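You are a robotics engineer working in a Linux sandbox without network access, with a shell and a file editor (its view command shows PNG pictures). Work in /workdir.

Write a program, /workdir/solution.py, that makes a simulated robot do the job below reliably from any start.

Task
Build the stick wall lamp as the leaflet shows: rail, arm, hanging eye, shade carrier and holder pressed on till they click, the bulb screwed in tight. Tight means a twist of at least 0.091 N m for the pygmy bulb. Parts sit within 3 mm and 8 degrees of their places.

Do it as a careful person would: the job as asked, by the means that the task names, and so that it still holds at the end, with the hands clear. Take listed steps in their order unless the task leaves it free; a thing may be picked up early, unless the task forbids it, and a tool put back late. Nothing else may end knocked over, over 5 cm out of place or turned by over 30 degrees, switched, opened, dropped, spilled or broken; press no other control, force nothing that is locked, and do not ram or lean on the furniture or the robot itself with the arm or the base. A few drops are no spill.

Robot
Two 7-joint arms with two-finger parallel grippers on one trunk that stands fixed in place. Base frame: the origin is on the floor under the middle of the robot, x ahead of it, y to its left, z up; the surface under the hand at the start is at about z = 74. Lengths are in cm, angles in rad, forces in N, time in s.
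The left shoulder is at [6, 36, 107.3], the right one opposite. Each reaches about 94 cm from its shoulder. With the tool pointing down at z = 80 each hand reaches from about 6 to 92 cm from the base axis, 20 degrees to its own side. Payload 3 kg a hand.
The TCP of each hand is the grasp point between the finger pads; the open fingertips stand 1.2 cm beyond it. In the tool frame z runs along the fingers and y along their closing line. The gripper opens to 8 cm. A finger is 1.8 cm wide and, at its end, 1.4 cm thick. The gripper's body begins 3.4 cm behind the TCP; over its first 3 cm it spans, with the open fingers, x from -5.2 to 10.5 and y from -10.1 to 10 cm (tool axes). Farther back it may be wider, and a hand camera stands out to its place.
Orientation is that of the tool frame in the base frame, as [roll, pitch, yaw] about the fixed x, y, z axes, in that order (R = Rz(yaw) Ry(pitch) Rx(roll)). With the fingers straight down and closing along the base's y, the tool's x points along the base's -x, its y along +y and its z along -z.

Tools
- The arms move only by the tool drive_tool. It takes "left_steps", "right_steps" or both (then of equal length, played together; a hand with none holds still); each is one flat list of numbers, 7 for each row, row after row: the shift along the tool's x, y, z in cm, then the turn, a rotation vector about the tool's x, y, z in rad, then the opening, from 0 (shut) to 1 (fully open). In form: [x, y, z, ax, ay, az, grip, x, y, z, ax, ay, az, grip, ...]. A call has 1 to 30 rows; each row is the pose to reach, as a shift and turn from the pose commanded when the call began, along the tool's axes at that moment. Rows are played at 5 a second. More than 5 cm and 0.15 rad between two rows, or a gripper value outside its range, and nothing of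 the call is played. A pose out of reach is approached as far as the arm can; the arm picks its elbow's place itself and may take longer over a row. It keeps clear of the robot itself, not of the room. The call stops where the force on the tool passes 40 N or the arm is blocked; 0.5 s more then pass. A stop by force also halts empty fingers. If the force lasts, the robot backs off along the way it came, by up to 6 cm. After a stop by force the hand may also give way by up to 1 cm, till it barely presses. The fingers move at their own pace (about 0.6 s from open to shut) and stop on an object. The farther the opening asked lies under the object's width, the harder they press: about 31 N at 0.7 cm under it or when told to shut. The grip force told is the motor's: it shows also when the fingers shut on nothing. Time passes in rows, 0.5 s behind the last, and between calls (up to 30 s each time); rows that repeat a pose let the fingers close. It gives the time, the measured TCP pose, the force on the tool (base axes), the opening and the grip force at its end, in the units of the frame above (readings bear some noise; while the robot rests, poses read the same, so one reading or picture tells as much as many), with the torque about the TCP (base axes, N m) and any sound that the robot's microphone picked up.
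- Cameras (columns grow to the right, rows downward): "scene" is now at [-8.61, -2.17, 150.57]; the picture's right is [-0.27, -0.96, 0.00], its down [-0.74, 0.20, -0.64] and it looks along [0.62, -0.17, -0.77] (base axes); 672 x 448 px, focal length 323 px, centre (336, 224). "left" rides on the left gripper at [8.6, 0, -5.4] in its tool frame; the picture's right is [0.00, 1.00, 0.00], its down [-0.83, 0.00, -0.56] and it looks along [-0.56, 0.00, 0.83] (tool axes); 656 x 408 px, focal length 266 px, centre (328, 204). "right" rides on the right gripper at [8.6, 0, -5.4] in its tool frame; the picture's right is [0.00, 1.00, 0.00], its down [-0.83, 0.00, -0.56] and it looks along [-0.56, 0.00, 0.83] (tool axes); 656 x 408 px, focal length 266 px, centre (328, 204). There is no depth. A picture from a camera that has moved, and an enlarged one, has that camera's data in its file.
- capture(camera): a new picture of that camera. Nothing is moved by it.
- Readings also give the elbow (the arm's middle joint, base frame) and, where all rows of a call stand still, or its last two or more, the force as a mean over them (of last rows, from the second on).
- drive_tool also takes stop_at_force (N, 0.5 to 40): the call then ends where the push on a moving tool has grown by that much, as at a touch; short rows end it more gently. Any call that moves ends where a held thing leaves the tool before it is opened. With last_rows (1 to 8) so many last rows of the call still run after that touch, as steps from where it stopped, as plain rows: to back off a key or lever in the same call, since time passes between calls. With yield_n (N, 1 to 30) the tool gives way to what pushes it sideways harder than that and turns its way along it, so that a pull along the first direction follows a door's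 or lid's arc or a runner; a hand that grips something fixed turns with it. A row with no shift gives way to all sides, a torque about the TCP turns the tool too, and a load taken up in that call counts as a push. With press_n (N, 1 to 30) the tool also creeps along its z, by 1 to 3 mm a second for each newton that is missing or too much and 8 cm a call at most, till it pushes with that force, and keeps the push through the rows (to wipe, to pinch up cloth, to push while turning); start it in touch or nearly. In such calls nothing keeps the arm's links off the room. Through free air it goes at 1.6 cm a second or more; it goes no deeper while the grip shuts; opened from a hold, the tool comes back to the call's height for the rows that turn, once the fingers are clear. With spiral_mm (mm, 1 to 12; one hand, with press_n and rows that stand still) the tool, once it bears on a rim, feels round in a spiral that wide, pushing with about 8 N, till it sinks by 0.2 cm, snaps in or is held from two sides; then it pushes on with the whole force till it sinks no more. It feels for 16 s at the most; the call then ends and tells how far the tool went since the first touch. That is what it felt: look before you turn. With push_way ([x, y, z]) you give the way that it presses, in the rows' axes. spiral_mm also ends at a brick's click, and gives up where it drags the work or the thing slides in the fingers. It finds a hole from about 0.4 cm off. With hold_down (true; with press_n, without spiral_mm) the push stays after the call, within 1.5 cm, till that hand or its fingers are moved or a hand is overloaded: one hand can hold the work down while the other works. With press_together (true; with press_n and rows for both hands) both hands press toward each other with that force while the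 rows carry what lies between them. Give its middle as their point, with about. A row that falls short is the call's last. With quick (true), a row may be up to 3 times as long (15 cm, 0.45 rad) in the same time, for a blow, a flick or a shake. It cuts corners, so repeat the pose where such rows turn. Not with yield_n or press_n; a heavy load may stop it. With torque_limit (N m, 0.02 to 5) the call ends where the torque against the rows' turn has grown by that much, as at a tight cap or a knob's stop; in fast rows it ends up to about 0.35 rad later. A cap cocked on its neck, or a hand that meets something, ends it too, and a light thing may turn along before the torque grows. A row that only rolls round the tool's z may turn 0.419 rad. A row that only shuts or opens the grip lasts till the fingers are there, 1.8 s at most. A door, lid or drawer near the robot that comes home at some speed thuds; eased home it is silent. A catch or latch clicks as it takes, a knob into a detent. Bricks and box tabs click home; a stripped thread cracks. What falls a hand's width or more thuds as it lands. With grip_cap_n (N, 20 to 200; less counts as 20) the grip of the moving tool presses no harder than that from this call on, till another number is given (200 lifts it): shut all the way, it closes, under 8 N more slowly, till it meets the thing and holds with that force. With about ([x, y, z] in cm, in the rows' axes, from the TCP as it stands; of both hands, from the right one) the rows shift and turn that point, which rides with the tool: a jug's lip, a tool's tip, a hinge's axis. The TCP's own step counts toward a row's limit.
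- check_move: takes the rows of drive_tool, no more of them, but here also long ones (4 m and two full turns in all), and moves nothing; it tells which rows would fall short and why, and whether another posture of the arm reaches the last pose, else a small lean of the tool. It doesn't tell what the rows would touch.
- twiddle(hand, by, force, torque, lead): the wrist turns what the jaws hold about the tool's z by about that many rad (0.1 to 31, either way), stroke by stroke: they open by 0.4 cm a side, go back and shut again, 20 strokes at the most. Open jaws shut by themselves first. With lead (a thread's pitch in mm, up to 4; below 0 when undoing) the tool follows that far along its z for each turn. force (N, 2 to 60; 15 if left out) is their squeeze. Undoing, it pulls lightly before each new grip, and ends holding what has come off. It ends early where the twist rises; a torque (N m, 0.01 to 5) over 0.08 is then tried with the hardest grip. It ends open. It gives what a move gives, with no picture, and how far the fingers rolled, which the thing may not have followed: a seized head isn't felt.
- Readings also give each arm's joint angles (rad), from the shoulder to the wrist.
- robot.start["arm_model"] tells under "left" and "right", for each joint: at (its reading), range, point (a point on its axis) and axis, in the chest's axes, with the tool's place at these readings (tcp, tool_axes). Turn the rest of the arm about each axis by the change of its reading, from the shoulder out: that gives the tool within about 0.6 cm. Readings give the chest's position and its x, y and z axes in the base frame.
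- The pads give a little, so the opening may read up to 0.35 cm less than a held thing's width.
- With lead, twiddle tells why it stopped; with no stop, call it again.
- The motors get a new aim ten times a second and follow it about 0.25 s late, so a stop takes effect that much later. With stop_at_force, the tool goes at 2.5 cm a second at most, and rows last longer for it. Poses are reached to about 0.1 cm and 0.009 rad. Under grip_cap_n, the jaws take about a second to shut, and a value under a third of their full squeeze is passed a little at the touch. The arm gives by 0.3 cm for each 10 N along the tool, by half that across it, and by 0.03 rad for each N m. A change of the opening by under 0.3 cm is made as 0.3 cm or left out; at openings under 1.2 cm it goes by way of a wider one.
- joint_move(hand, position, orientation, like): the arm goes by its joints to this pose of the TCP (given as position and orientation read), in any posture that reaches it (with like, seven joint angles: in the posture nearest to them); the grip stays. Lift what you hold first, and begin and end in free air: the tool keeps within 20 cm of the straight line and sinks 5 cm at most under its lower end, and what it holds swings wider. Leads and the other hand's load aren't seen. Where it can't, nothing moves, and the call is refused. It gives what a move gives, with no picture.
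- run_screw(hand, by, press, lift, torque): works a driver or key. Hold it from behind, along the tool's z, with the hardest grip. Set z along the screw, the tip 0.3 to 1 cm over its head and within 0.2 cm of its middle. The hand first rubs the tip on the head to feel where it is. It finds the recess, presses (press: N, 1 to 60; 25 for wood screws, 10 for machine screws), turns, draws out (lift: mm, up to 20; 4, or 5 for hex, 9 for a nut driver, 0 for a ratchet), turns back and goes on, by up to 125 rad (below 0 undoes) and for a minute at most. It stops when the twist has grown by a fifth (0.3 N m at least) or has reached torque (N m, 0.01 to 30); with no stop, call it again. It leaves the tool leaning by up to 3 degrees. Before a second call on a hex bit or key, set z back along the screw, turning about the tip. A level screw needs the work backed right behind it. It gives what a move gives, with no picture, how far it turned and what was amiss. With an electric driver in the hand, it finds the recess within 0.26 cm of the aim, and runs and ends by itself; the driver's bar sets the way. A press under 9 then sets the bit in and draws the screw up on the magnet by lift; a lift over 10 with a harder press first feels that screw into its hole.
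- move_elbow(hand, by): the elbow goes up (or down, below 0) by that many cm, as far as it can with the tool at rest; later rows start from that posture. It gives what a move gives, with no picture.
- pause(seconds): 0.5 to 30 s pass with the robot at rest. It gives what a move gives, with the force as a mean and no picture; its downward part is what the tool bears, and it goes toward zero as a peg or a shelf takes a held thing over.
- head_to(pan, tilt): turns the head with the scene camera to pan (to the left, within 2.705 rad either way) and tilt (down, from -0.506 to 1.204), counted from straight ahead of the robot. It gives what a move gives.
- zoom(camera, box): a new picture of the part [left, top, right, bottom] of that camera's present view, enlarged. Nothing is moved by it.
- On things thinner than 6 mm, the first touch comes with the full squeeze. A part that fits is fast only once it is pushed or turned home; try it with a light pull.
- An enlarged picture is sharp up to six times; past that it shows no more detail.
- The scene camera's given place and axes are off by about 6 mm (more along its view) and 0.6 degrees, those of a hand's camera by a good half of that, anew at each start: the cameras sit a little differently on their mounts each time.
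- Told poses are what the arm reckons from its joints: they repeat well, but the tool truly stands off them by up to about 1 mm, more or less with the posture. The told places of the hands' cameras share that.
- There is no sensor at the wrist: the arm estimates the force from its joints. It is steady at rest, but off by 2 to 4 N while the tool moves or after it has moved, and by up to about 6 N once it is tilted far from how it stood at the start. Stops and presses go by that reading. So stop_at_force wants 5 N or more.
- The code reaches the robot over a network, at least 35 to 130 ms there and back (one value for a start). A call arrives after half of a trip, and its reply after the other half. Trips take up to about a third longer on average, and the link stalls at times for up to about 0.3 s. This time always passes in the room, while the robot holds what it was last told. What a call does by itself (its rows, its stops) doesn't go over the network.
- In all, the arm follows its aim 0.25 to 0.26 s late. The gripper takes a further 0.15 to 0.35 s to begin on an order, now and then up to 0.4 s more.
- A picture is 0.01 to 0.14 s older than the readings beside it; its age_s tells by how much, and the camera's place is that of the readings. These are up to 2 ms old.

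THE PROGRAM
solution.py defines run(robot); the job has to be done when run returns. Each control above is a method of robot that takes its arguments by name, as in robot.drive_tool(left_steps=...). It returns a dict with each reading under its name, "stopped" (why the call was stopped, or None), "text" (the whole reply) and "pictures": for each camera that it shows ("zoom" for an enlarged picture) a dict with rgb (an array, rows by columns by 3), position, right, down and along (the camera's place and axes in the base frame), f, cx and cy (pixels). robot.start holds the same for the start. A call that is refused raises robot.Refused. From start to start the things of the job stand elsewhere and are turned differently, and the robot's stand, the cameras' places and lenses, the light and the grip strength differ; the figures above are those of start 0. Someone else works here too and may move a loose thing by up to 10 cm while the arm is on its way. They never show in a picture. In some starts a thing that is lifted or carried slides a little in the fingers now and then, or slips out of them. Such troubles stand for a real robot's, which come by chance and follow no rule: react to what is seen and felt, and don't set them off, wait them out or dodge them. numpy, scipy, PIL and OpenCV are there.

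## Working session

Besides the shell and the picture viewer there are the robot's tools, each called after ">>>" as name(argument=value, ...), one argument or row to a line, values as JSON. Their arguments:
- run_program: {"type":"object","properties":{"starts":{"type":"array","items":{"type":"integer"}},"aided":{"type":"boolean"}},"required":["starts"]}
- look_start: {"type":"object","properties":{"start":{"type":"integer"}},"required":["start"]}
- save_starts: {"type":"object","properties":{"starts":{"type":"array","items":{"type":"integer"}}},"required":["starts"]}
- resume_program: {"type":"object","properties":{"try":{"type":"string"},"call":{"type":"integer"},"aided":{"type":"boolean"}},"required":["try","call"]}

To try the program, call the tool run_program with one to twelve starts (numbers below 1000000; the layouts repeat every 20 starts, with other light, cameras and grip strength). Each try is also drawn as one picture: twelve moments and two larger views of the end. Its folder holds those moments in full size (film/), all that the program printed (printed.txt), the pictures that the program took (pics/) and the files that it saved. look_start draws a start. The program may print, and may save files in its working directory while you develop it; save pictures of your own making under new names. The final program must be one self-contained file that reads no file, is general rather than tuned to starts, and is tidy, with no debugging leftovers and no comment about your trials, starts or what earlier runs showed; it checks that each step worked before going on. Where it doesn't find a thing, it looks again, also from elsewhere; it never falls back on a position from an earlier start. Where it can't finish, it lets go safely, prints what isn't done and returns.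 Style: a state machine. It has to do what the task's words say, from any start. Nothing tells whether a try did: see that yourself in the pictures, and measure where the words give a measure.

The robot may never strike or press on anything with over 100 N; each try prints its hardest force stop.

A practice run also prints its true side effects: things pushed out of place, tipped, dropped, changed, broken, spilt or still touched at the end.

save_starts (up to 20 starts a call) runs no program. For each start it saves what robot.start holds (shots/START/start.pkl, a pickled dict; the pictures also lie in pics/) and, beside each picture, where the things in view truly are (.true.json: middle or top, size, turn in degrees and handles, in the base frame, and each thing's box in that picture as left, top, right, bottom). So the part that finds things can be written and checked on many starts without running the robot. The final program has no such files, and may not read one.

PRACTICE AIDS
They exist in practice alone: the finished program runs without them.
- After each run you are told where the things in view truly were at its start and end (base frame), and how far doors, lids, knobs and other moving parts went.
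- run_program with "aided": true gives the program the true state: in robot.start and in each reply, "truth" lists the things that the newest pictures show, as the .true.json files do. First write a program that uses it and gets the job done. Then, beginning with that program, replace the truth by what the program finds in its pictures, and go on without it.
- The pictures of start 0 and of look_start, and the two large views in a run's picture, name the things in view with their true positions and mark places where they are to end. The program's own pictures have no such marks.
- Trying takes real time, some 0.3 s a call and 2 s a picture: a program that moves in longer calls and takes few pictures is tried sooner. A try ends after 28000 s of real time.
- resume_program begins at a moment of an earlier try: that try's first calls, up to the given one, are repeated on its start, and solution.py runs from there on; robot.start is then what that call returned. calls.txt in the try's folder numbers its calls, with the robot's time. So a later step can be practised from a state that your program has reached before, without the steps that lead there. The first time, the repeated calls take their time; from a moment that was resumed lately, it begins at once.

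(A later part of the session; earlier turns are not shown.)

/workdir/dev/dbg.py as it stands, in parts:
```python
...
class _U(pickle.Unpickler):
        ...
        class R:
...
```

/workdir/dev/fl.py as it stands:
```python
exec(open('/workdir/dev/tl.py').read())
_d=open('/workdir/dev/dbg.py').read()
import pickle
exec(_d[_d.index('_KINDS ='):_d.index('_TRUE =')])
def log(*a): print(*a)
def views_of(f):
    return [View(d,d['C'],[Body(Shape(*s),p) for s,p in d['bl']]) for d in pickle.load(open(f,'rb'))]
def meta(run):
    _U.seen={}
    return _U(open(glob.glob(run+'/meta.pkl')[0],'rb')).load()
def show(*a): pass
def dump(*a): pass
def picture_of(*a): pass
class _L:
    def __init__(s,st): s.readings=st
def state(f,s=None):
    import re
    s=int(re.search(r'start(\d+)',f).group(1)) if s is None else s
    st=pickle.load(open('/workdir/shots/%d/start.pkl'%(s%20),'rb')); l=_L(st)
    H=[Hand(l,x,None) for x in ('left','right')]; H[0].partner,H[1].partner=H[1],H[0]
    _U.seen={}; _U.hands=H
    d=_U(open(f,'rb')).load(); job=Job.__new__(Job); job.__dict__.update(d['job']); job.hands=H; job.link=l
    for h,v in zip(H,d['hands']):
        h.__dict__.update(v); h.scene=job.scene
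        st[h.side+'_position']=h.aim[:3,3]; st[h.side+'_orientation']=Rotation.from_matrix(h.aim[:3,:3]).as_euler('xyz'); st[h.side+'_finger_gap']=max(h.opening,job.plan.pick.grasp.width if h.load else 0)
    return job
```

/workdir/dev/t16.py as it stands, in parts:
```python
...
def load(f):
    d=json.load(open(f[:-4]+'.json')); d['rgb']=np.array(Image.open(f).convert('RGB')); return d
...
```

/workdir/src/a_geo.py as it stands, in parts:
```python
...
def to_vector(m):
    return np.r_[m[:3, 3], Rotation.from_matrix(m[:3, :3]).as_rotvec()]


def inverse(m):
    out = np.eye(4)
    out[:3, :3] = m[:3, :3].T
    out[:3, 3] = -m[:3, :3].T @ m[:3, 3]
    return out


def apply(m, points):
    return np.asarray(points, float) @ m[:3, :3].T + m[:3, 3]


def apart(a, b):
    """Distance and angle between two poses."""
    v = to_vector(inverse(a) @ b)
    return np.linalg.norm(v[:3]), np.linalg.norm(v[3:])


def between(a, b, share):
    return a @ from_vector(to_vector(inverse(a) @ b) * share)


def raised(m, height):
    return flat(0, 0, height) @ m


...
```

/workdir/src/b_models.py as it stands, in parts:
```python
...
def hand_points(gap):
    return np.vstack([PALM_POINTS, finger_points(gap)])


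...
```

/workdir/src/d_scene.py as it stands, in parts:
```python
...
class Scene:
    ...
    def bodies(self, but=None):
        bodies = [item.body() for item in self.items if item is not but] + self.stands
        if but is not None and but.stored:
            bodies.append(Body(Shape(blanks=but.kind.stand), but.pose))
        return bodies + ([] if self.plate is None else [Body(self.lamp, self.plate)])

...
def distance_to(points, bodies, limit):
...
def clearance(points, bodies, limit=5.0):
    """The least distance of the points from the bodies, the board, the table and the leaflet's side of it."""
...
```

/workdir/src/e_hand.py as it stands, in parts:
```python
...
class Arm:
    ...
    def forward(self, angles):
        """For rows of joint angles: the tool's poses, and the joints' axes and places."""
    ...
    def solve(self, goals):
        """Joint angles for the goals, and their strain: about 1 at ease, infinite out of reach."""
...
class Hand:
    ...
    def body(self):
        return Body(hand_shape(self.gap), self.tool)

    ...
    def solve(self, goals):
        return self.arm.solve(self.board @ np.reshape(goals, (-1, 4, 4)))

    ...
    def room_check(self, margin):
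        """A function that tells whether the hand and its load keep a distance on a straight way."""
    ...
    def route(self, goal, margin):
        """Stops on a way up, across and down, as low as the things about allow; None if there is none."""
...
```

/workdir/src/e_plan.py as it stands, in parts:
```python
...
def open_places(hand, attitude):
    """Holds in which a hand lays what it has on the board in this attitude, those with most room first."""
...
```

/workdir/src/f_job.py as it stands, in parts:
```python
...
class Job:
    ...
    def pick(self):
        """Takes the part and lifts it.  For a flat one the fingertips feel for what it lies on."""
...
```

View /workdir/v/a.jpg

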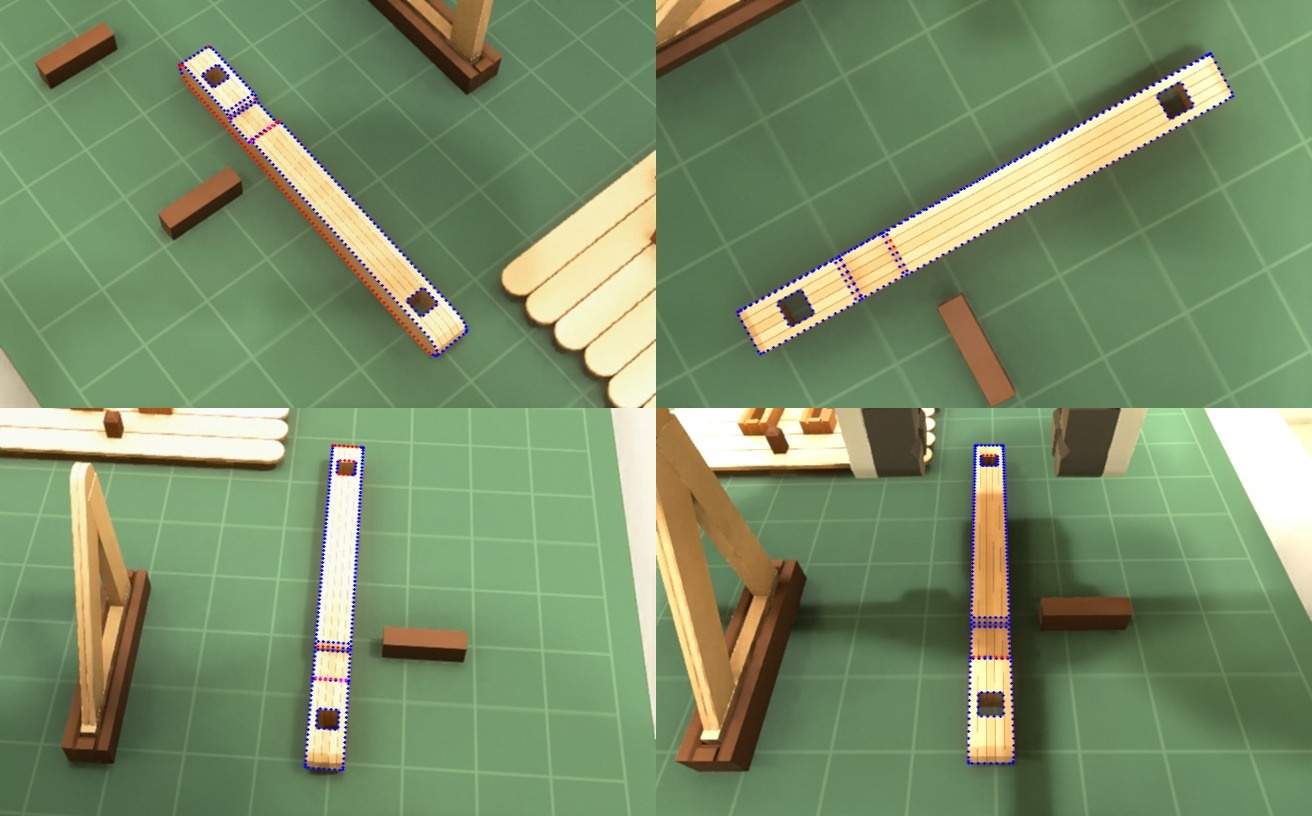

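```bash
cd /workdir && F='^calib.*[0-9]$\|^   [a-z ]* 0\.[0-9]*/\|^search\|^hunt\|^press\|^in \|^off\|^gap\|^at \|^sight\|^measure\|^inspect\|standing\|heard snap'; sed -n '/FORCED rail/,/===== arm/p' runs/036_start5/printed.txt | grep -v "$F" | cut -c1-200 | uniq -c -w 40| cut -c6- | head -40; echo; sed -n '/FORCED shade carrier/,$p' runs/036_start4/printed.txt | grep -v "$F" | cut -c1-200 | uniq -c -w 40 | cut -c6- | head -40
```

```text
 1 FORCED rail [-6.097 -0.531  5.828] call 62
 1 Setback: dropped on purpose
 1 ===== rail 151.6
 1   spot [-3.2 -1.2  0.6] 4 (array([-6.013, -0.478,  0.487,  0.06 ,  0.001,  0.001]), '0.73/137')
 1   closer [-5.997 -0.562  0.572  0.009  0.001  0.001] 0.71/297
 1 ===== rail 233.2
 1 plan left c2.9 lean 0.01 sw 0.97 w 0.93 at [4.6 0.  1.3] -> None 
 1 ===== rail 313.8
 1   spot [-3.6 -8.8  0. ] 4 (array([-3.965, -8.965, -0.007,  0.018, -0.   ,  0.   ]), '0.79/166')
 1   closer [-3.973 -8.959 -0.01   0.021 -0.001  0.   ] 0.82/291
 1 ===== rail 394.0
 1    CHANGE call 266 notched rail [45.9, -11.3, 76.4] -93.0 0 was [46.1, -4.3, 76.4] -93.0 0
 1 plan left c0.2 lean 0.02 sw 0.97 w 0.95 at [0.  0.  1.4] -> left c0.2 lean 0.00 sw 0.97 w 0.95 at [0.  0.  1.4] 
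 1    CHANGE call 267 notched rail [45.8, -14.1, 76.4] -93.0 0 was [45.9, -11.3, 76.4] -93.0 0
 1 Setback: the fingers did not close on the rail
 1 ===== rail 476.8
 1   spot [ 4.4 -8.8  0. ] 4 (array([ 5.913, -8.76 ,  0.081,  0.007, -0.001, -0.006]), '0.64/168')
 1   closer [ 5.918 -8.764  0.111  0.013 -0.001 -0.006] 0.61/332
 1 ===== rail 553.5
 1 plan right c0.3 lean 0.01 sw 0.96 w 0.95 at [0.  0.  1.4] -> right c0.1 lean 0.00 sw 0.97 w 0.95 at [0.  0.  1.4] 
 1 ===== brace 595.8
 1    check row 1 (row 1: the arm would meet the other arm; short by 7.1 cm and 0.524 rad; no clear posture reaches the last pose from here; it does with the tool turned by [0.017, 0.262, 0.035] rad abou
 1    check  row 1 (row 1: the arm would meet the other arm; short by 11.3 cm and 0.0 rad; no clear posture reaches the last pose from here; it does with the tool turned by [0.524, -0.035, 0.0] rad about
 2    check row 1 (row 1: the arm would meet the other arm; short by 7.5 cm and 0.663 rad; no clear posture reaches the last pose from here; it does with the tool turned by [0.017, 0.244, 0.07] rad about
 1    check  row 1 (row 1: the arm would meet the other arm; short by 11.3 cm and 0.105 rad; no clear posture reaches the last pose from here; it does with the tool turned by [0.384, 0.349, 0.052] rad ab
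 1    check row 1 (row 1: the arm would meet the other arm; short by 6.5 cm and 0.384 rad; another posture of the arm reaches the last pose)
 1    check  row 1 (row 1: the arm would meet the other arm; short by 11.5 cm and 0.105 rad; no clear posture reaches the last pose from here)
 3    check row 1 (row 1: the arm would meet the other arm; short by 6.9 cm and 2.374 rad; another posture of the arm reaches the last pose)
 4    check  row 1 (row 1: the arm would meet the other arm; short by 11.3 cm and 0.192 rad; no clear posture reaches the last pose from here; it does with the tool turned by [0.192, 0.175, 0.052] rad ab
12    check row 1 (row 1: the arm would meet the other arm; short by 8.0 cm and 1.274 rad; no clear posture reaches the last pose from here)
 2    check  row 1 (row 1: the arm would meet the other arm; short by 9.9 cm and 1.972 rad; another posture of the arm reaches the last pose)
 6    check row 1 (row 1: the arm would meet the other arm; short by 7.7 cm and 1.274 rad; no clear posture reaches the last pose from here)
 2    check  row 1 (row 1: the arm would meet the other arm; short by 10.1 cm and 1.955 rad; another posture of the arm reaches the last pose)
 4    check row 1 (row 1: the arm would meet the other arm; short by 7.1 cm and 0.524 rad; no clear posture reaches the last pose from here; it does with the tool turned by [0.017, 0.262, 0.035] rad abou
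 1    check  row 1 (row 1: the arm would meet the other arm; short by 11.3 cm and 0.0 rad; no clear posture reaches the last pose from here; it does with the tool turned by [0.524, -0.035, 0.0] rad about
 3    check row 1 (row 1: the arm would meet the other arm; short by 7.7 cm and 2.688 rad; no clear posture reaches the last pose from here; it does with the tool turned by [-0.017, -0.262, -0.035] rad a
 2    check  row 1 (row 1: the arm would meet the other arm; short by 11.3 cm and 0.105 rad; no clear posture reaches the last pose from here; it does with the tool turned by [0.384, 0.349, 0.052] rad ab
 2    check row 1 (row 1: the arm would meet the other arm; short by 6.5 cm and 0.384 rad; another posture of the arm reaches the last pose)
 1 Setback: there is no way to take the brace
 1 ===== brace 669.9

 1 FORCED shade carrier [-1.293  1.006 13.504] call 343
 1 Setback: dropped on purpose
 1 ===== shade carrier 546.4
 1   spot [-0.8 -3.6  0. ] 4 (array([-1.018, -1.807,  3.224, -0.814, -3.032, -0.003]), '0.67/166')
 1   closer [-1.01  -1.785  3.225 -2.72  -1.57   0.003] 0.68/321
 1 ===== shade carrier 625.2
 1    check row 1 (row 1: joint 2, 7 at its end (1 is at the shoulder); short by 3.1 cm and 0.384 rad; another posture of the arm reaches the last pose)
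 1 plan left c7.0 lean 0.60 sw 3.07 w 5.71 at [-1.   0.   0.9] -> None 
 1 unwind left [-1.958 -0.644  2.498  2.36  -0.613 -0.449 -2.297] 0.002006688963210702
 1    CHANGE call 531 slatted back plate [59.0, 2.5, 76.6] -99.0 0 was [56.2, -0.6, 76.6] -92.0 0
 1    CHANGE call 531 triangle brace [58.8, 8.6, 79.7] -99.0 0 was [55.5, 5.4, 79.7] -93.0 0
 1    CHANGE call 531 triangle brace [61.1, 8.3, 79.7] -99.0 0 was [58.8, 8.6, 79.7] -99.0 0
 1    CHANGE call 531 notched rail [59.2, 3.8, 77.0] -99.0 0 was [56.4, 0.6, 77.1] -93.0 0
 1    CHANGE call 531 forked arm [59.6, 6.5, 82.5] -99.0 0 was [56.5, 3.5, 82.6] -93.0 1
 1    CHANGE call 531 hanging eye [60.7, 13.4, 77.1] -99.0 0 was [56.9, 10.4, 77.2] -93.0 0
 1 Setback: there is no room to set the shade carrier down
 1 calib left 0 [54.222 -0.472 75.956 -0.     0.001 -1.603] [-0.023 -0.302 -0.11  -0.008  0.003  0.002] inf
 1 Setback: the board's grid was not made out
 1 calib left 0 [54.222 -0.472 75.956 -0.     0.001 -1.603] [-0.023 -0.302 -0.11  -0.008  0.003  0.002] inf
 1 Setback: the board's grid was not made out
 1 calib left 0 [54.222 -0.472 75.956 -0.     0.001 -1.603] [-0.023 -0.302 -0.11  -0.008  0.003  0.002] inf
 1 Setback: the board's grid was not made out
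 1 calib left 0 [54.222 -0.472 75.956 -0.     0.001 -1.603] [-0.023 -0.302 -0.11  -0.008  0.003  0.002] inf
 1 Setback: the board's grid was not made out
 1 calib left 0 [54.222 -0.472 75.956 -0.     0.001 -1.603] [-0.023 -0.302 -0.11  -0.008  0.003  0.002] inf
 1 Setback: the board's grid was not made out
 1 calib left 0 [54.222 -0.472 75.956 -0.     0.001 -1.603] [-0.023 -0.302 -0.11  -0.008  0.003  0.002] inf
 1 Setback: the board's grid was not made out
 1 calib left 0 [54.222 -0.472 75.956 -0.     0.001 -1.603] [-0.023 -0.302 -0.11  -0.008  0.003  0.002] inf
 1 Setback: the board's grid was not made out
 1 unwind left [ 0.433  0.607  0.365  1.918 -0.534  1.251 -0.225] 0.042140468227424746
 1 Not done: shade carrier, holder, bulb, shade
 1 --------------------------------------------------------------------------------------------------------------------------------------------------------------------------------------------------------
 1 real time 764 cpu 188
```

```bash
cd /workdir && sed -n '/===== shade carrier 625/,/no room/p' runs/036_start4/printed.txt | grep -v CHANGE | cut -c1-200; ls runs/036_start4/st_[45]* | xargs -n1 basename | tr '\n' ' '; sed -n 495,535p runs/036_start4/calls.txt | awk '{printf "%s:%s:%s ", $1,$2,$4}'; ls runs/036_start4/film; ls runs/036_start4/o* | tail -3
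```

```text
===== shade carrier 625.2
   check row 1 (row 1: joint 2, 7 at its end (1 is at the shoulder); short by 3.1 cm and 0.384 rad; another posture of the arm reaches the last pose)
plan left c7.0 lean 0.60 sw 3.07 w 5.71 at [-1.   0.   0.9] -> None 
sight [ 0.023 -0.01   0.01   0.     0.     0.   ] 0.85/33
at [-0.08   0.032 -0.022 -0.002  0.002 -0.003] False 0.27992361393088605
gap 5.74 for 5.71
unwind left [-1.958 -0.644  2.498  2.36  -0.613 -0.449 -2.297] 0.002006688963210702
Setback: there is no room to set the shade carrier down
st_431_5_approach.pkl st_525_5_pick.pkl st_529_5_set_down.pkl st_534_5_recover.pkl st_535_5_search.pkl st_555_5_set_down.pkl st_564_5_search.pkl st_566_5_recover.pkl st_567_5_search.pkl st_569_5_recover.pkl st_570_5_search.pkl st_572_5_recover.pkl st_573_5_search.pkl st_575_5_recover.pkl st_576_5_search.pkl st_578_5_recover.pkl st_579_5_search.pkl st_581_5_recover.pkl st_582_5_search.pkl st_584_5_give_up.pkl 495:681.0:check_move 496:681.1:check_move 497:682.2:drive_tool 498:683.6:check_move 499:683.7:check_move 500:684.8:drive_tool 501:685.5:check_move 502:685.7:check_move 503:686.7:drive_tool 504:687.4:check_move 505:687.6:check_move 506:689.0:drive_tool 507:689.7:check_move 508:689.9:check_move 509:691.3:drive_tool 510:692.0:check_move 511:692.2:check_move 512:693.6:drive_tool 513:694.5:check_move 514:694.6:check_move 515:695.6:drive_tool 516:696.4:check_move 517:696.5:check_move 518:696.7:check_move 519:698.5:drive_tool 520:698.8:check_move 521:702.0:drive_tool 522:705.7:drive_tool 523:708.1:drive_tool 524:709.3:pause 525:709.5:zoom 526:710.8:drive_tool 527:712.8:drive_tool 528:714.8:drive_tool 529:716.4:drive_tool 530:716.6:check_move 531:721.0:joint_move 532:722.8:joint_move 533:724.6:joint_move 534:726.4:joint_move 535:728.4:pause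 00_0s.png
01_32s.png
02_81s.png
03_116s.png
04_178s.png
05_269s.png
06_419s.png
07_574s.png
08_729s.png
09_789s.png
10_801s.png
11_819s.png
runs/036_start4/o20_shade_carrier.jpg
runs/036_start4/o21_hunt.jpg
runs/036_start4/o22_shade_carrier.jpg
```

```bash
cd /workdir && python3 -c "
import cv2,numpy as np
a=cv2.imread('runs/036_start4/film/08_729s.png'); b=cv2.imread('runs/036_start4/o22_shade_carrier.jpg'); print(a.shape)
a=cv2.resize(a,None,fx=408/a.shape[0],fy=408/a.shape[0]); cv2.imwrite('v/a.jpg',np.hstack([a,b]))"
cat > dev/t27.py <<'E'
exec(open('/workdir/dev/fl.py').read())
job=state('/workdir/runs/036_start4/st_529_5_set_down.pkl'); scene=job.scene; h=job.hands[0]
start=np.array([-1.958,-0.644,2.498,2.36,-0.613,-0.449,-2.297]); end=h.solve(h.parking)[0][0]
print(to_vector(h.tool), end, to_vector(job.hands[1].tool))
T,_,P=h.arm.forward(np.linspace(start,end,13))
for t,p in zip(T,P):
    t=inverse(h.board)@t; print(to_vector(t), '%.1f'%clearance(apply(t,hand_points(5.7)),scene.bodies()), apply(inverse(h.board),p[[3,4,6]]).round(0).tolist())
E
python3 dev/t27.py
```

```text
(400, 640, 3)
[-1.508 -2.646  5.831 -2.379 -1.373 -0.729] [ 0.082 -0.262  0.135  2.333  0.04   1.069 -0.439] [26.011 -3.994 31.985  2.779 -1.464 -0.001]
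[-1.439 -2.626  5.83  -2.381 -1.372 -0.73 ] 0.1 [[-15.0, -35.0, 53.0], [-15.0, -14.0, 20.0], [-4.0, -8.0, 14.0]]
[-3.482  0.883 10.085 -2.139 -1.559 -0.693] 1.3 [[-14.0, -38.0, 54.0], [-15.0, -13.0, 24.0], [-5.0, -5.0, 18.0]]
[-5.383  3.606 15.292 -1.872 -1.745 -0.709] 1.9 [[-15.0, -41.0, 55.0], [-15.0, -12.0, 28.0], [-6.0, -3.0, 23.0]]
[-7.33   5.392 20.847 -1.588 -1.931 -0.759] 5.0 [[-15.0, -43.0, 57.0], [-14.0, -12.0, 33.0], [-7.0, -2.0, 28.0]]
[-9.478  6.258 26.169 -1.289 -2.118 -0.822] 5.0 [[-17.0, -46.0, 58.0], [-15.0, -12.0, 38.0], [-8.0, -1.0, 33.0]]
[-11.887   6.337  30.761  -0.973  -2.304  -0.88 ] 5.0 [[-18.0, -48.0, 59.0], [-15.0, -13.0, 42.0], [-10.0, -1.0, 38.0]]
[-14.51    5.814  34.263  -0.641  -2.484  -0.914] 5.0 [[-20.0, -50.0, 61.0], [-16.0, -14.0, 45.0], [-12.0, -1.0, 41.0]]
[-17.203   4.863  36.482  -0.291  -2.651  -0.906] 5.0 [[-23.0, -51.0, 62.0], [-18.0, -14.0, 48.0], [-15.0, -1.0, 44.0]]
[-19.775   3.604  37.393   0.075  -2.792  -0.843] 5.0 [[-25.0, -52.0, 62.0], [-19.0, -14.0, 51.0], [-17.0, -2.0, 45.0]]
[-22.04    2.093  37.126   0.448  -2.89   -0.716] 5.0 [[-28.0, -52.0, 63.0], [-21.0, -14.0, 52.0], [-20.0, -2.0, 46.0]]
[-23.86    0.333  35.923   0.817  -2.929  -0.524] 5.0 [[-30.0, -51.0, 64.0], [-23.0, -14.0, 53.0], [-22.0, -3.0, 45.0]]
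[-25.174  -1.696  34.101   1.163  -2.894  -0.278] 5.0 [[-32.0, -51.0, 64.0], [-26.0, -14.0, 53.0], [-24.0, -3.0, 44.0]]
[-26.     -4.     32.     -1.466   2.779  -0.   ] 5.0 [[-34.0, -50.0, 64.0], [-27.0, -13.0, 53.0], [-26.0, -4.0, 42.0]]
```

View /workdir/v/a.jpg

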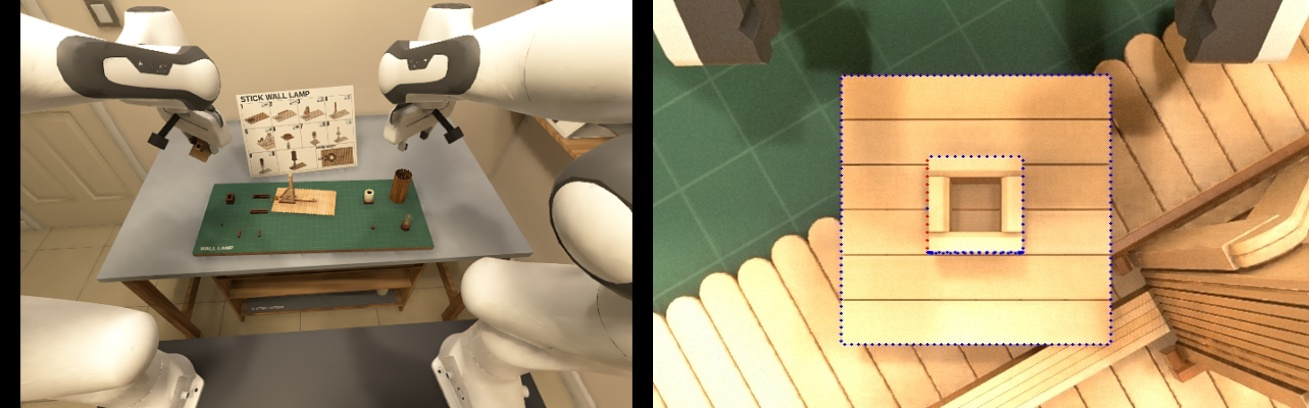

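```bash
cd /workdir && F='^calib.*[0-9]$\|^   [a-z ]* 0\.[0-9]*/\|^search\|^hunt\|^gap\|^at \|^sight\|^inspect\|standing\|heard snap'; sed -n '/===== holder/,/===== bulb/p' runs/036_start3/printed.txt | grep -v "$F" | cut -c1-160 | head -34;  sed -n '/FORCED bulb/,$p' runs/036_start3/printed.txt | grep -v "$F" | cut -c1-150 | uniq -c -w 40| cut -c6- | awk '{k=substr($0,4,30); if (n[k]++<3) print}' | head -40
python3 - <<'E'
import json,glob,numpy as np
for s in range(20):
    T={}
    for f in glob.glob('/workdir/shots/%d/pics/*.true.json'%s):
        d=json.load(open(f)); d=d if isinstance(d,list) else d.get('things',d)
        for t in d: T[t['name']]=t
    L=T.get('stick wall lamp leaflet'); B=T['green craft board']
    if s==0: print(L)
    if L:
        a=np.radians(B['yaw']); R=np.array([[np.cos(a),np.sin(a)],[-np.sin(a),np.cos(a)]])
        print(s,(R@(np.array(L['centre'][:2])-B['centre'][:2])).round(1),L['yaw']-B['yaw'],end='; ')
E
```

```text
===== holder 819.2
plan right c0.6 lean 0.00 sw 0.18 w 2.90 at [0.  0.  3.3] -> right c0.2 lean 0.00 sw 0.19 w 2.90 at [0.  0.  3.3] 
measure: slid [-0.053  0.018 -0.014  0.005 -0.002  0.099] sup 0.73/36 lamp [-0.108  1.939  0.037  0.001  0.     0.003] sup 0.70/156
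off [-0.06   0.047  1.894  0.003 -0.004 -0.102]
measure: slid [ 0.002  0.063  0.005  0.002  0.001 -0.087] sup 0.76/36 lamp [-0.108  1.888  0.031  0.    -0.     0.004] sup 0.73/147
off [ 0.007  0.034  1.328  0.005 -0.     0.087]
measure: slid [-0.023 -0.02   0.005  0.     0.     0.136] sup 0.76/37 lamp [-0.122  1.939  0.024  0.    -0.     0.004] sup 0.72/150
off [-0.007  0.006  1.31  -0.003 -0.    -0.136]
measure: slid [-0.003 -0.018  0.02  -0.     0.    -0.138] sup 0.76/37 lamp [-0.104  1.931  0.003  0.    -0.001  0.004] sup 0.72/146
off [ 0.011  0.071  1.311  0.005 -0.     0.135]
measure: slid [ 0.022 -0.02  -0.02  -0.001  0.002  0.124] sup 0.74/37 lamp [-0.105  1.924  0.032 -0.    -0.     0.004] sup 0.73/150
off [ 0.061 -0.043  1.28  -0.005 -0.001 -0.124]
measure: slid [ 0.012  0.015  0.001  0.001 -0.    -0.116] sup 0.76/37 lamp [-0.093  1.92   0.029 -0.    -0.001  0.003] sup 0.73/147
off [0.003 0.025 1.275 0.003 0.    0.111]
measure: slid [ 0.018  0.038 -0.005  0.001 -0.001  0.128] sup 0.75/37 lamp [-0.107  1.912  0.031 -0.    -0.001  0.003] sup 0.73/151
off [-0.014  0.014  1.337  0.004 -0.001 -0.127]
Setback: the holder does not go in
   CHANGE call 644 ribbed bulb holder [51.9, -4.0, 106.7] -86.0 0 was [51.9, -4.0, 95.3] -86.0 0
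   CHANGE call 645 ribbed bulb holder [44.0, -33.7, 106.8] -105.0 1 was [51.9, -4.0, 106.7] -86.0 0
measure: slid [-0.051 -0.01  -0.003 -0.003  0.001 -0.128] sup 0.71/36 lamp [-0.111  1.905  0.034 -0.001 -0.001  0.004] sup 0.71/151
off [-0.041  0.03   1.908 -0.001  0.002  0.13 ]
measure: slid [ 0.047 -0.008  0.048 -0.001  0.     0.121] sup 0.75/37 lamp [-0.101  1.899  0.012 -0.001 -0.001  0.003] sup 0.74/150
off [ 0.038 -0.015  1.241 -0.003 -0.    -0.117]
measure: slid [ 0.002 -0.023 -0.035  0.002 -0.002 -0.13 ] sup 0.74/36 lamp [-0.092  1.93   0.042 -0.    -0.001  0.005] sup 0.73/149
off [ 0.048  0.002  1.298 -0.     0.001  0.123]
measure: slid [-0.032 -0.01   0.009  0.002  0.001 -0.017] sup 0.77/37 lamp [-0.111  1.928  0.019 -0.001 -0.     0.003] sup 0.73/151
off [-0.049 -0.013  1.269  0.    -0.002  0.017]
in [-0.022  0.03   0.629  0.    -0.002  0.001] [-0.7, -0.5, 0.1] 4
in [-0.01  -0.009  0.609  0.    -0.002  0.001] [-0.2, -0.1, 1.3] 4
press False [-0.016  0.139  0.029  0.002  0.     0.001] [-2.0, 0.5, 12.2] 5
===== bulb 945.2
 1 FORCED bulb [ 0.109  0.799 19.699] call 717
 1 Setback: dropped on purpose
 1 ===== bulb 1030.8
 3    check row 1, 2, 3 (row 1: the arm would meet the other arm; short by 2.7 cm and 0.0 rad; another posture of the arm reaches the last pose)
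 1   spot [ 0.  -5.6  0. ] 4 (array([ 0.043, -1.499,  1.248,  1.39 , -0.925,  0.934]), '0.55/83')
 1    check row 1, 2, 3 (row 1: the arm would meet the other arm; short by 2.5 cm and 0.0 rad; another posture of the arm reaches the last pose)
 1   closer [ 0.043 -1.504  1.252  1.567  0.28  -0.248] 0.56/166
 1 ===== bulb 1098.6
 1 plan right c3.2 lean 0.30 sw -0.58 w 2.45 at [-0.1  0.4  4.5] -> None 
 1 ===== bulb 1193.1
 1   spot [ 0.4 -8.8  0. ] 4 (array([-3.249, -8.895,  0.65 , -1.921,  0.11 , -2.263]), '0.55/81')
 1   closer [-3.255 -8.894  0.643  0.061  1.413  0.163] 0.57/162
 1 ===== bulb 1274.2
12    check row 1 (row 1: the arm would meet the other arm; short by 8.9 cm and 0.209 rad; no clear posture reaches the last pose from here; it does with
 1 Setback: there is no way to take the bulb
 1 ===== bulb 1334.4
 1   spot [ 0.4 -8.4  0. ] 4 (array([-3.249, -8.879,  0.616,  1.845,  0.385,  2.211]), '0.59/81')
 1   closer [-3.248 -8.886  0.618 -1.335  0.876 -1.518] 0.60/162
 1 ===== bulb 1418.0
12    check row 1 (row 1: the arm would meet the other arm; short by 8.9 cm and 0.209 rad; no clear posture reaches the last pose from here; it does with
 1 Setback: there is no way to take the bulb
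 1 ===== bulb 1479.2
 1    check row 2 (row 2: joint 3 at its end (1 is at the shoulder); short by 0.4 cm and 0.052 rad; another posture of the arm reaches the last pose)
 1   spot [ 0.  -8.8  0. ] 4 (array([-3.3  , -8.88 ,  0.57 ,  1.915,  0.302,  2.26 ]), '0.55/81')
 1   closer [-3.3   -8.898  0.602 -0.146  1.407 -0.086] 0.55/162
 1 ===== bulb 1561.3
 1 plan left c2.6 lean 0.30 sw 0.92 w 2.45 at [-0.2 -0.   4. ] -> None 
 1 Setback: there is no room to set the bulb down
 1    CHANGE call 1166 pygmy bulb [40.9, -7.2, 107.6] 2.0 81 was [40.9, -7.3, 95.6] 2.0 81
 1    CHANGE call 1167 pygmy bulb [46.9, 18.7, 107.3] 58.0 64 was [40.9, -7.2, 107.6] 2.0 81
 1 ===== bulb 1696.5
 1   spot [-27.6   0.4   0. ] 4 (array([-31.118,  -0.132,   0.6  ,  -1.88 ,   0.229,  -2.141]), '0.53/81')
 1   closer [-31.121  -0.137   0.619  -0.976   1.159  -1.032] 0.54/162
 1   spot [-31.6   0.    0. ] 4 (array([-31.122,  -0.008,  -0.66 ,   1.258,   0.269,   2.516]), '0.28/71')
 1   spot [-26.4 -13.2   0. ] 4 (array([-26.62 , -13.486,  -0.974,  -0.062,   0.149,  -0.889]), '0.23/63')
 1   spot [-32.8 -13.2   0. ] 4 (array([-33.379, -13.284,   0.104,   2.144,  -0.019,   2.124]), '0.22/60')
 1   spot [-21.6  20.8  -1.9] 4 (array([-22.928,  20.442,  -0.4  ,  -0.485,   0.202,  -0.477]), '0.20/71')
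 1   spot [-23.6   0.4   0. ] 4 (array([-22.546,   0.379,   1.323,  -0.247,  -1.606,   0.307]), '0.30/78')
 1 ===== bulb 1911.8
 1 plan left c2.4 lean 0.00 sw 0.90 w 1.42 at [-0.1 -0.4  1.6] -> right c0.1 lean 0.00 sw 0.74 w 2.45 at [0.  0.  4.4] [-18.5  -7.5  12.2  -0.5   0.2  -1
{'name': 'stick wall lamp leaflet', 'centre': [81.0, -12.3, 87.3], 'size': [42.0, 19.3, 26.5], 'yaw': -89.0, 'tilt': 0, 'foot_top_z': [74.0, 100.5], 'box': [0, 152, 287, 364]}
0 [-2.2 30. ] 3.0; 1 [ 4.4 30.6] -8.0; 3 [-9.3 32.7] 17.0; 4 [-4.8 31.2] 8.0; 6 [ 9.4 29.1] 5.0; 7 [-9.5 33.4] 1.0; 8 [ 5.6 32.1] 4.0; 9 [ 4.1 34.6] 21.0; 10 [-7.  31.3] -11.0; 11 [-8.3 33.7] -4.0; 12 [-0.2 31. ] -5.0; 13 [-7.7 29.7] 0.0; 14 [ 2.2 29.9] 8.0; 15 [ 5.4 31.2] 6.0; 16 [ 9.9 32.2] -16.0; 17 [-0.4 32.9] 3.0; 18 [-5.  33.8] -4.0; 19 [ 0.4 30.4] -1.0; 
```

```bash
cd /workdir && ls runs/036_start3/o*holder* | tr '\n' ' '; python3 -c "
import cv2,glob,numpy as np
f=sorted(glob.glob('runs/036_start3/o*holder*'))
ims=[cv2.imread(x)[60:350,656+130:656+530] for x in (f[3],f[4],f[-1])]
cv2.imwrite('v/a.jpg',cv2.resize(np.hstack(ims),None,fx=1.3,fy=1.3,interpolation=cv2.INTER_CUBIC))"
```

```text
runs/036_start3/o29_holder.jpg runs/036_start3/o30_holder.jpg runs/036_start3/o31_holder.jpg runs/036_start3/o32_holder.jpg runs/036_start3/o33_holder.jpg runs/036_start3/o34_holder.jpg runs/036_start3/o35_holder.jpg runs/036_start3/o36_holder.jpg runs/036_start3/o37_holder.jpg runs/036_start3/o38_holder.jpg runs/036_start3/o39_holder.jpg runs/036_start3/o40_holder.jpg 
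```

View /workdir/v/a.jpg

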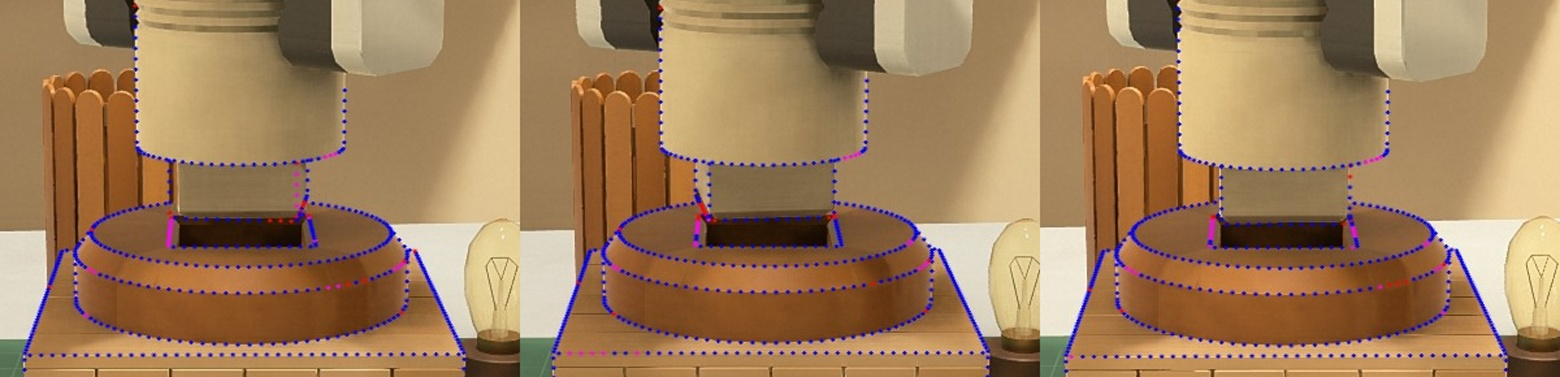

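```bash
cd /workdir && grep -H "slipped\|left the tool" runs/*/printed.txt | cut -c6-230 | awk -F: '{if(n[$1]++<3) print}' | grep -v "^03[3-6].*stopped" | cut -c1-200 | head -40; sed -n '/===== bulb 1911/,$p' runs/036_start3/printed.txt | grep -v '^calib.*[0-9]$\|^search\|^gap' | cut -c1-190 | uniq -c -w 40| cut -c6- | head -24
```

```text
026_start5/printed.txt:   stopped stopped in row 5 (right hand): the held thing left the tool; the commanded pose is now the measured one
026_start5/printed.txt:<run_path>.Trouble: the right hand was stopped: stopped in row 5 (right hand): the held thing left the tool; the commanded pose is now the measured one
027_start1/printed.txt:   stopped stopped in row 4 (left hand): the held thing left the tool; the commanded pose is now the measured one
027_start1/printed.txt:<run_path>.Trouble: the left hand was stopped: stopped in row 4 (left hand): the held thing left the tool; the commanded pose is now the measured one
027_start3/printed.txt:   stopped stopped in row 6 (right hand): the held thing left the tool; the commanded pose is now the measured one
027_start3/printed.txt:<run_path>.Trouble: the right hand was stopped: stopped in row 6 (right hand): the held thing left the tool; the commanded pose is now the measured one
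027_start6/printed.txt:   stopped stopped in row 5 (right hand): the held thing left the tool; the commanded pose is now the measured one
027_start6/printed.txt:<run_path>.Trouble: the right hand was stopped: stopped in row 5 (right hand): the held thing left the tool; the commanded pose is now the measured one
033_start16/printed.txt:Setback: the shade slipped out of the right hand
033_start17/printed.txt:Setback: the shade slipped out of the right hand
036_start3/printed.txt:Setback: the arm slipped out of the left hand
036_start5/printed.txt:Setback: the shade slipped out of the right hand
 1 ===== bulb 1911.8
 1 plan left c2.4 lean 0.00 sw 0.90 w 1.42 at [-0.1 -0.4  1.6] -> right c0.1 lean 0.00 sw 0.74 w 2.45 at [0.  0.  4.4] [-18.5  -7.5  12.2  -0.5   0.2  -1.6]
 1 sight [ 0.025  0.004  0.049  0.004  0.015 -0.002] 0.45/18
 1    stopped stopped in row 8 (left hand): the force on the tool passed its limit at 40 N (the readings are from after the stop); the commanded pose is now the measured one
 1 at [-0.015  0.003  0.054  0.    -0.002  0.001] True 0.15019310988319357
 1 hand over [ 0.047 -0.099  0.033  0.003 -0.006 -0.   ] 0.73/28
 1 hand over [-0.025 -0.014  0.057 -0.004  0.002  0.   ] 0.72/28
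 1    check row 2, 3 (row 2: the arm would meet the other arm; short by 0.4 cm and 0.227 rad; no clear posture reaches the last pose from here; it does with the tool turned by [-0.209, 0.157, 0
 1 Setback: the left hand is shut in
 1    CHANGE call 1434 pygmy bulb [43.8, 9.6, 106.9] -2.0 30 was [43.8, 9.4, 91.0] -1.0 30
 1    CHANGE call 1435 pygmy bulb [43.9, -33.7, 106.7] -44.0 1 was [43.8, 9.6, 106.9] -2.0 30
 5 Setback: there is no room to set the bulb down
 1 Not done: bulb, shade
 1 ----------------------------------------------------------------------------------------------------------------------------------------------------------------------------------------------
 1 real time 1755 cpu 389
```

```bash
cd /workdir && grep "^search" runs/036_start4/printed.txt; cat > dev/t27.py <<'E'
exec(open('/workdir/dev/fl.py').read())
job=state('/workdir/runs/036_start4/st_567_5_search.pkl'); scene=job.scene; h=job.hands[0]
print(to_vector(h.tool), to_vector(scene.plate),h.gap)
for u in range(0,20,2): print(u,'%.2f'%clearance(apply(raised(h.tool,u),hand_points(h.gap)),scene.bodies()),end='; ')
job=state(glob.glob('/workdir/runs/036_start3/st_11*_set_down.pkl')[0]); scene=job.scene; h=job.hands[0]
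print(to_vector(h.tool), to_vector(h.held))
H=open_places(h,job.plan.pick.at); print(len(H))
free=h.room_check(1.0)
print([round(clearance(apply(raised(h.tool,u),hand_points(h.gap)),scene.bodies()),2) for u in range(0,20,2)])
for x in H[:3]: print(to_vector(x.tool), h.route(raised(x.tool,2.5),1.0) is None)
E
python3 dev/t27.py
```

```text
search: lamp [-0.002  1.996  0.029  0.001  0.    -0.   ] 0.46
search: lamp [-0.037  2.162  0.016  0.002 -0.001 -0.013] 0.46
search: lamp [-1.667  3.924 -0.078  0.001 -0.001 -0.129] 0.18
[-4.362 -8.079  5.83   0.33  -2.525  0.1  ] [-3.139  4.746  0.014  0.     0.    -0.116] 6.54
0 2.03; 2 2.03; 4 2.42; 6 3.12; 8 4.32; 10 5.00; 12 5.00; 14 5.00; 16 5.00; 18 5.00; [-26.024  -3.992  31.98   -1.465   2.778  -0.   ] [-28.042  -6.942  30.066  -0.611   0.967   0.727]
7
[5.0, 5.0, 5.0, 5.0, 5.0, 5.0, 5.0, 5.0, 5.0, 5.0]
[ 0.802 -8.942  1.396  0.102 -2.841  0.015] True
[-27.198   0.058   1.396   0.102  -2.841   0.015] False
[ 4.802 -8.942  1.396  0.102 -2.841  0.015] True
```

```bash
cd /workdir && cat > dev/t27.py <<'E'
exec(open('/workdir/dev/fl.py').read())
job=state('/workdir/runs/036_start4/st_567_5_search.pkl'); scene=job.scene; h=job.hands[0]
print(h.route(h.parking,2.0), h.load, h.partner.load, to_vector(h.partner.tool))
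for u in range(0,30,2): print(u,'%.2f'%clearance(apply(raised(h.tool,u),hand_points(h.gap)),scene.bodies()),end='; ')
E
python3 dev/t27.py; sed -n 556,572p runs/036_start4/calls.txt | awk '{printf "%s:%s:%s ", $1,$2,$4}'; grep -A8 "no room" runs/036_start4/printed.txt | cut -c1-150
```

```text
None None None [25.999 -4.005 32.01   2.777 -1.468  0.001]
0 2.03; 2 2.03; 4 2.42; 6 3.12; 8 4.32; 10 5.00; 12 5.00; 14 5.00; 16 5.00; 18 5.00; 20 5.00; 22 5.00; 24 5.00; 26 5.00; 28 5.00; 556:766.0:check_move 557:767.8:drive_tool 558:770.5:drive_tool 559:771.3:check_move 560:774.3:drive_tool 561:778.0:drive_tool 562:781.1:drive_tool 563:782.5:drive_tool 564:784.6:drive_tool 565:784.7:capture 566:784.9:check_move 567:788.8:pause 568:789.0:capture 569:789.1:check_move 570:792.9:pause 571:793.0:capture 572:793.2:check_move Setback: there is no room to set the shade carrier down
calib right 4 [54.168 -0.509 75.926 -0.001 -0.001 -1.604] [ 0.171 -0.244 -0.405 -0.002  0.001  0.002] 1.011547459804241
search: lamp [-1.667  3.924 -0.078  0.001 -0.001 -0.129] 0.18
  standing 0.80 0.29/405 [-2.199  4.645 -0.111]
  standing 0.75 0.48/385 [-3.139  4.746 -0.116]
  standing 0.69 0.19/457 [ 0.43   4.343 -0.114]
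  standing 0.61 0.13/515 [ 3.082  3.694 -0.145]
calib left 0 [54.222 -0.472 75.956 -0.     0.001 -1.603] [-0.023 -0.302 -0.11  -0.008  0.003  0.002] inf
Setback: the board's grid was not made out
```

```bash
cd /workdir && cat > dev/t27.py <<'E'
exec(open('/workdir/dev/fl.py').read())
job=state('/workdir/runs/036_start4/st_567_5_search.pkl'); scene=job.scene; h=job.hands[0]
free=h.room_check(2.0); s=h.tool; g=h.parking; up=raised(s,32-s[2,3])
print(apart(s,g), free(s,up), free(up,g,2.0), free(g,g,0.2))
for u in np.arange(0,26,1.0): print(u,'%.2f'%clearance(apply(raised(h.tool,u),hand_points(h.gap)),scene.bodies(),2.1),end='; ')
E
python3 dev/t27.py
```

```text
(np.float64(34.20108214154596), np.float64(0.9205514829454313)) False True True
0.0 2.03; 1.0 2.03; 2.0 2.03; 3.0 2.10; 4.0 2.10; 5.0 2.10; 6.0 2.10; 7.0 2.10; 8.0 2.10; 9.0 2.10; 10.0 2.10; 11.0 2.10; 12.0 2.10; 13.0 2.10; 14.0 2.10; 15.0 2.10; 16.0 2.10; 17.0 2.10; 18.0 2.10; 19.0 2.10; 20.0 2.10; 21.0 2.10; 22.0 2.10; 23.0 2.10; 24.0 2.10; 25.0 2.10; 
```

```bash
cd /workdir && cat >> dev/t27.py <<'E'
print()
for sh in np.linspace(0,1,28):
    m=between(s,up,sh); c=apply(m,hand_points(h.gap)); print('%.2f/%.2f'%(clearance(c,scene.bodies(),2.1),distance_to(c,[h.partner.body()],3.1)),end=' ')
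print(free.__closure__[0].cell_contents(s), s, up)
E
python3 dev/t27.py | tail -9
```

```text
(np.float64(34.20108214154596), np.float64(0.9205514829454313)) False True True
0.0 2.03; 1.0 2.03; 2.0 2.03; 3.0 2.10; 4.0 2.10; 5.0 2.10; 6.0 2.10; 7.0 2.10; 8.0 2.10; 9.0 2.10; 10.0 2.10; 11.0 2.10; 12.0 2.10; 13.0 2.10; 14.0 2.10; 15.0 2.10; 16.0 2.10; 17.0 2.10; 18.0 2.10; 19.0 2.10; 20.0 2.10; 21.0 2.10; 22.0 2.10; 23.0 2.10; 24.0 2.10; 25.0 2.10; 
2.03/3.10 2.03/3.10 2.03/3.10 2.10/3.10 2.10/3.10 2.10/2.43 2.10/1.58 2.10/0.81 2.10/0.28 2.10/-0.05 2.10/-0.06 2.10/-0.06 2.10/-0.06 2.10/-0.06 2.10/-0.06 2.10/-0.06 2.10/-0.06 2.10/0.33 2.10/0.70 2.10/1.20 2.10/1.77 2.10/2.25 2.10/2.86 2.10/3.10 2.10/3.10 2.10/3.10 2.10/3.10 2.10/3.10 2.0316854485284357 [[-0.799 -0.257 -0.544 -4.362]
 [-0.213  0.966 -0.144 -8.079]
 [ 0.563  0.001 -0.827  5.83 ]
 [ 0.     0.     0.     1.   ]] [[-0.799 -0.257 -0.544 -4.362]
 [-0.213  0.966 -0.144 -8.079]
 [ 0.563  0.001 -0.827 32.   ]
 [ 0.     0.     0.     1.   ]]
```

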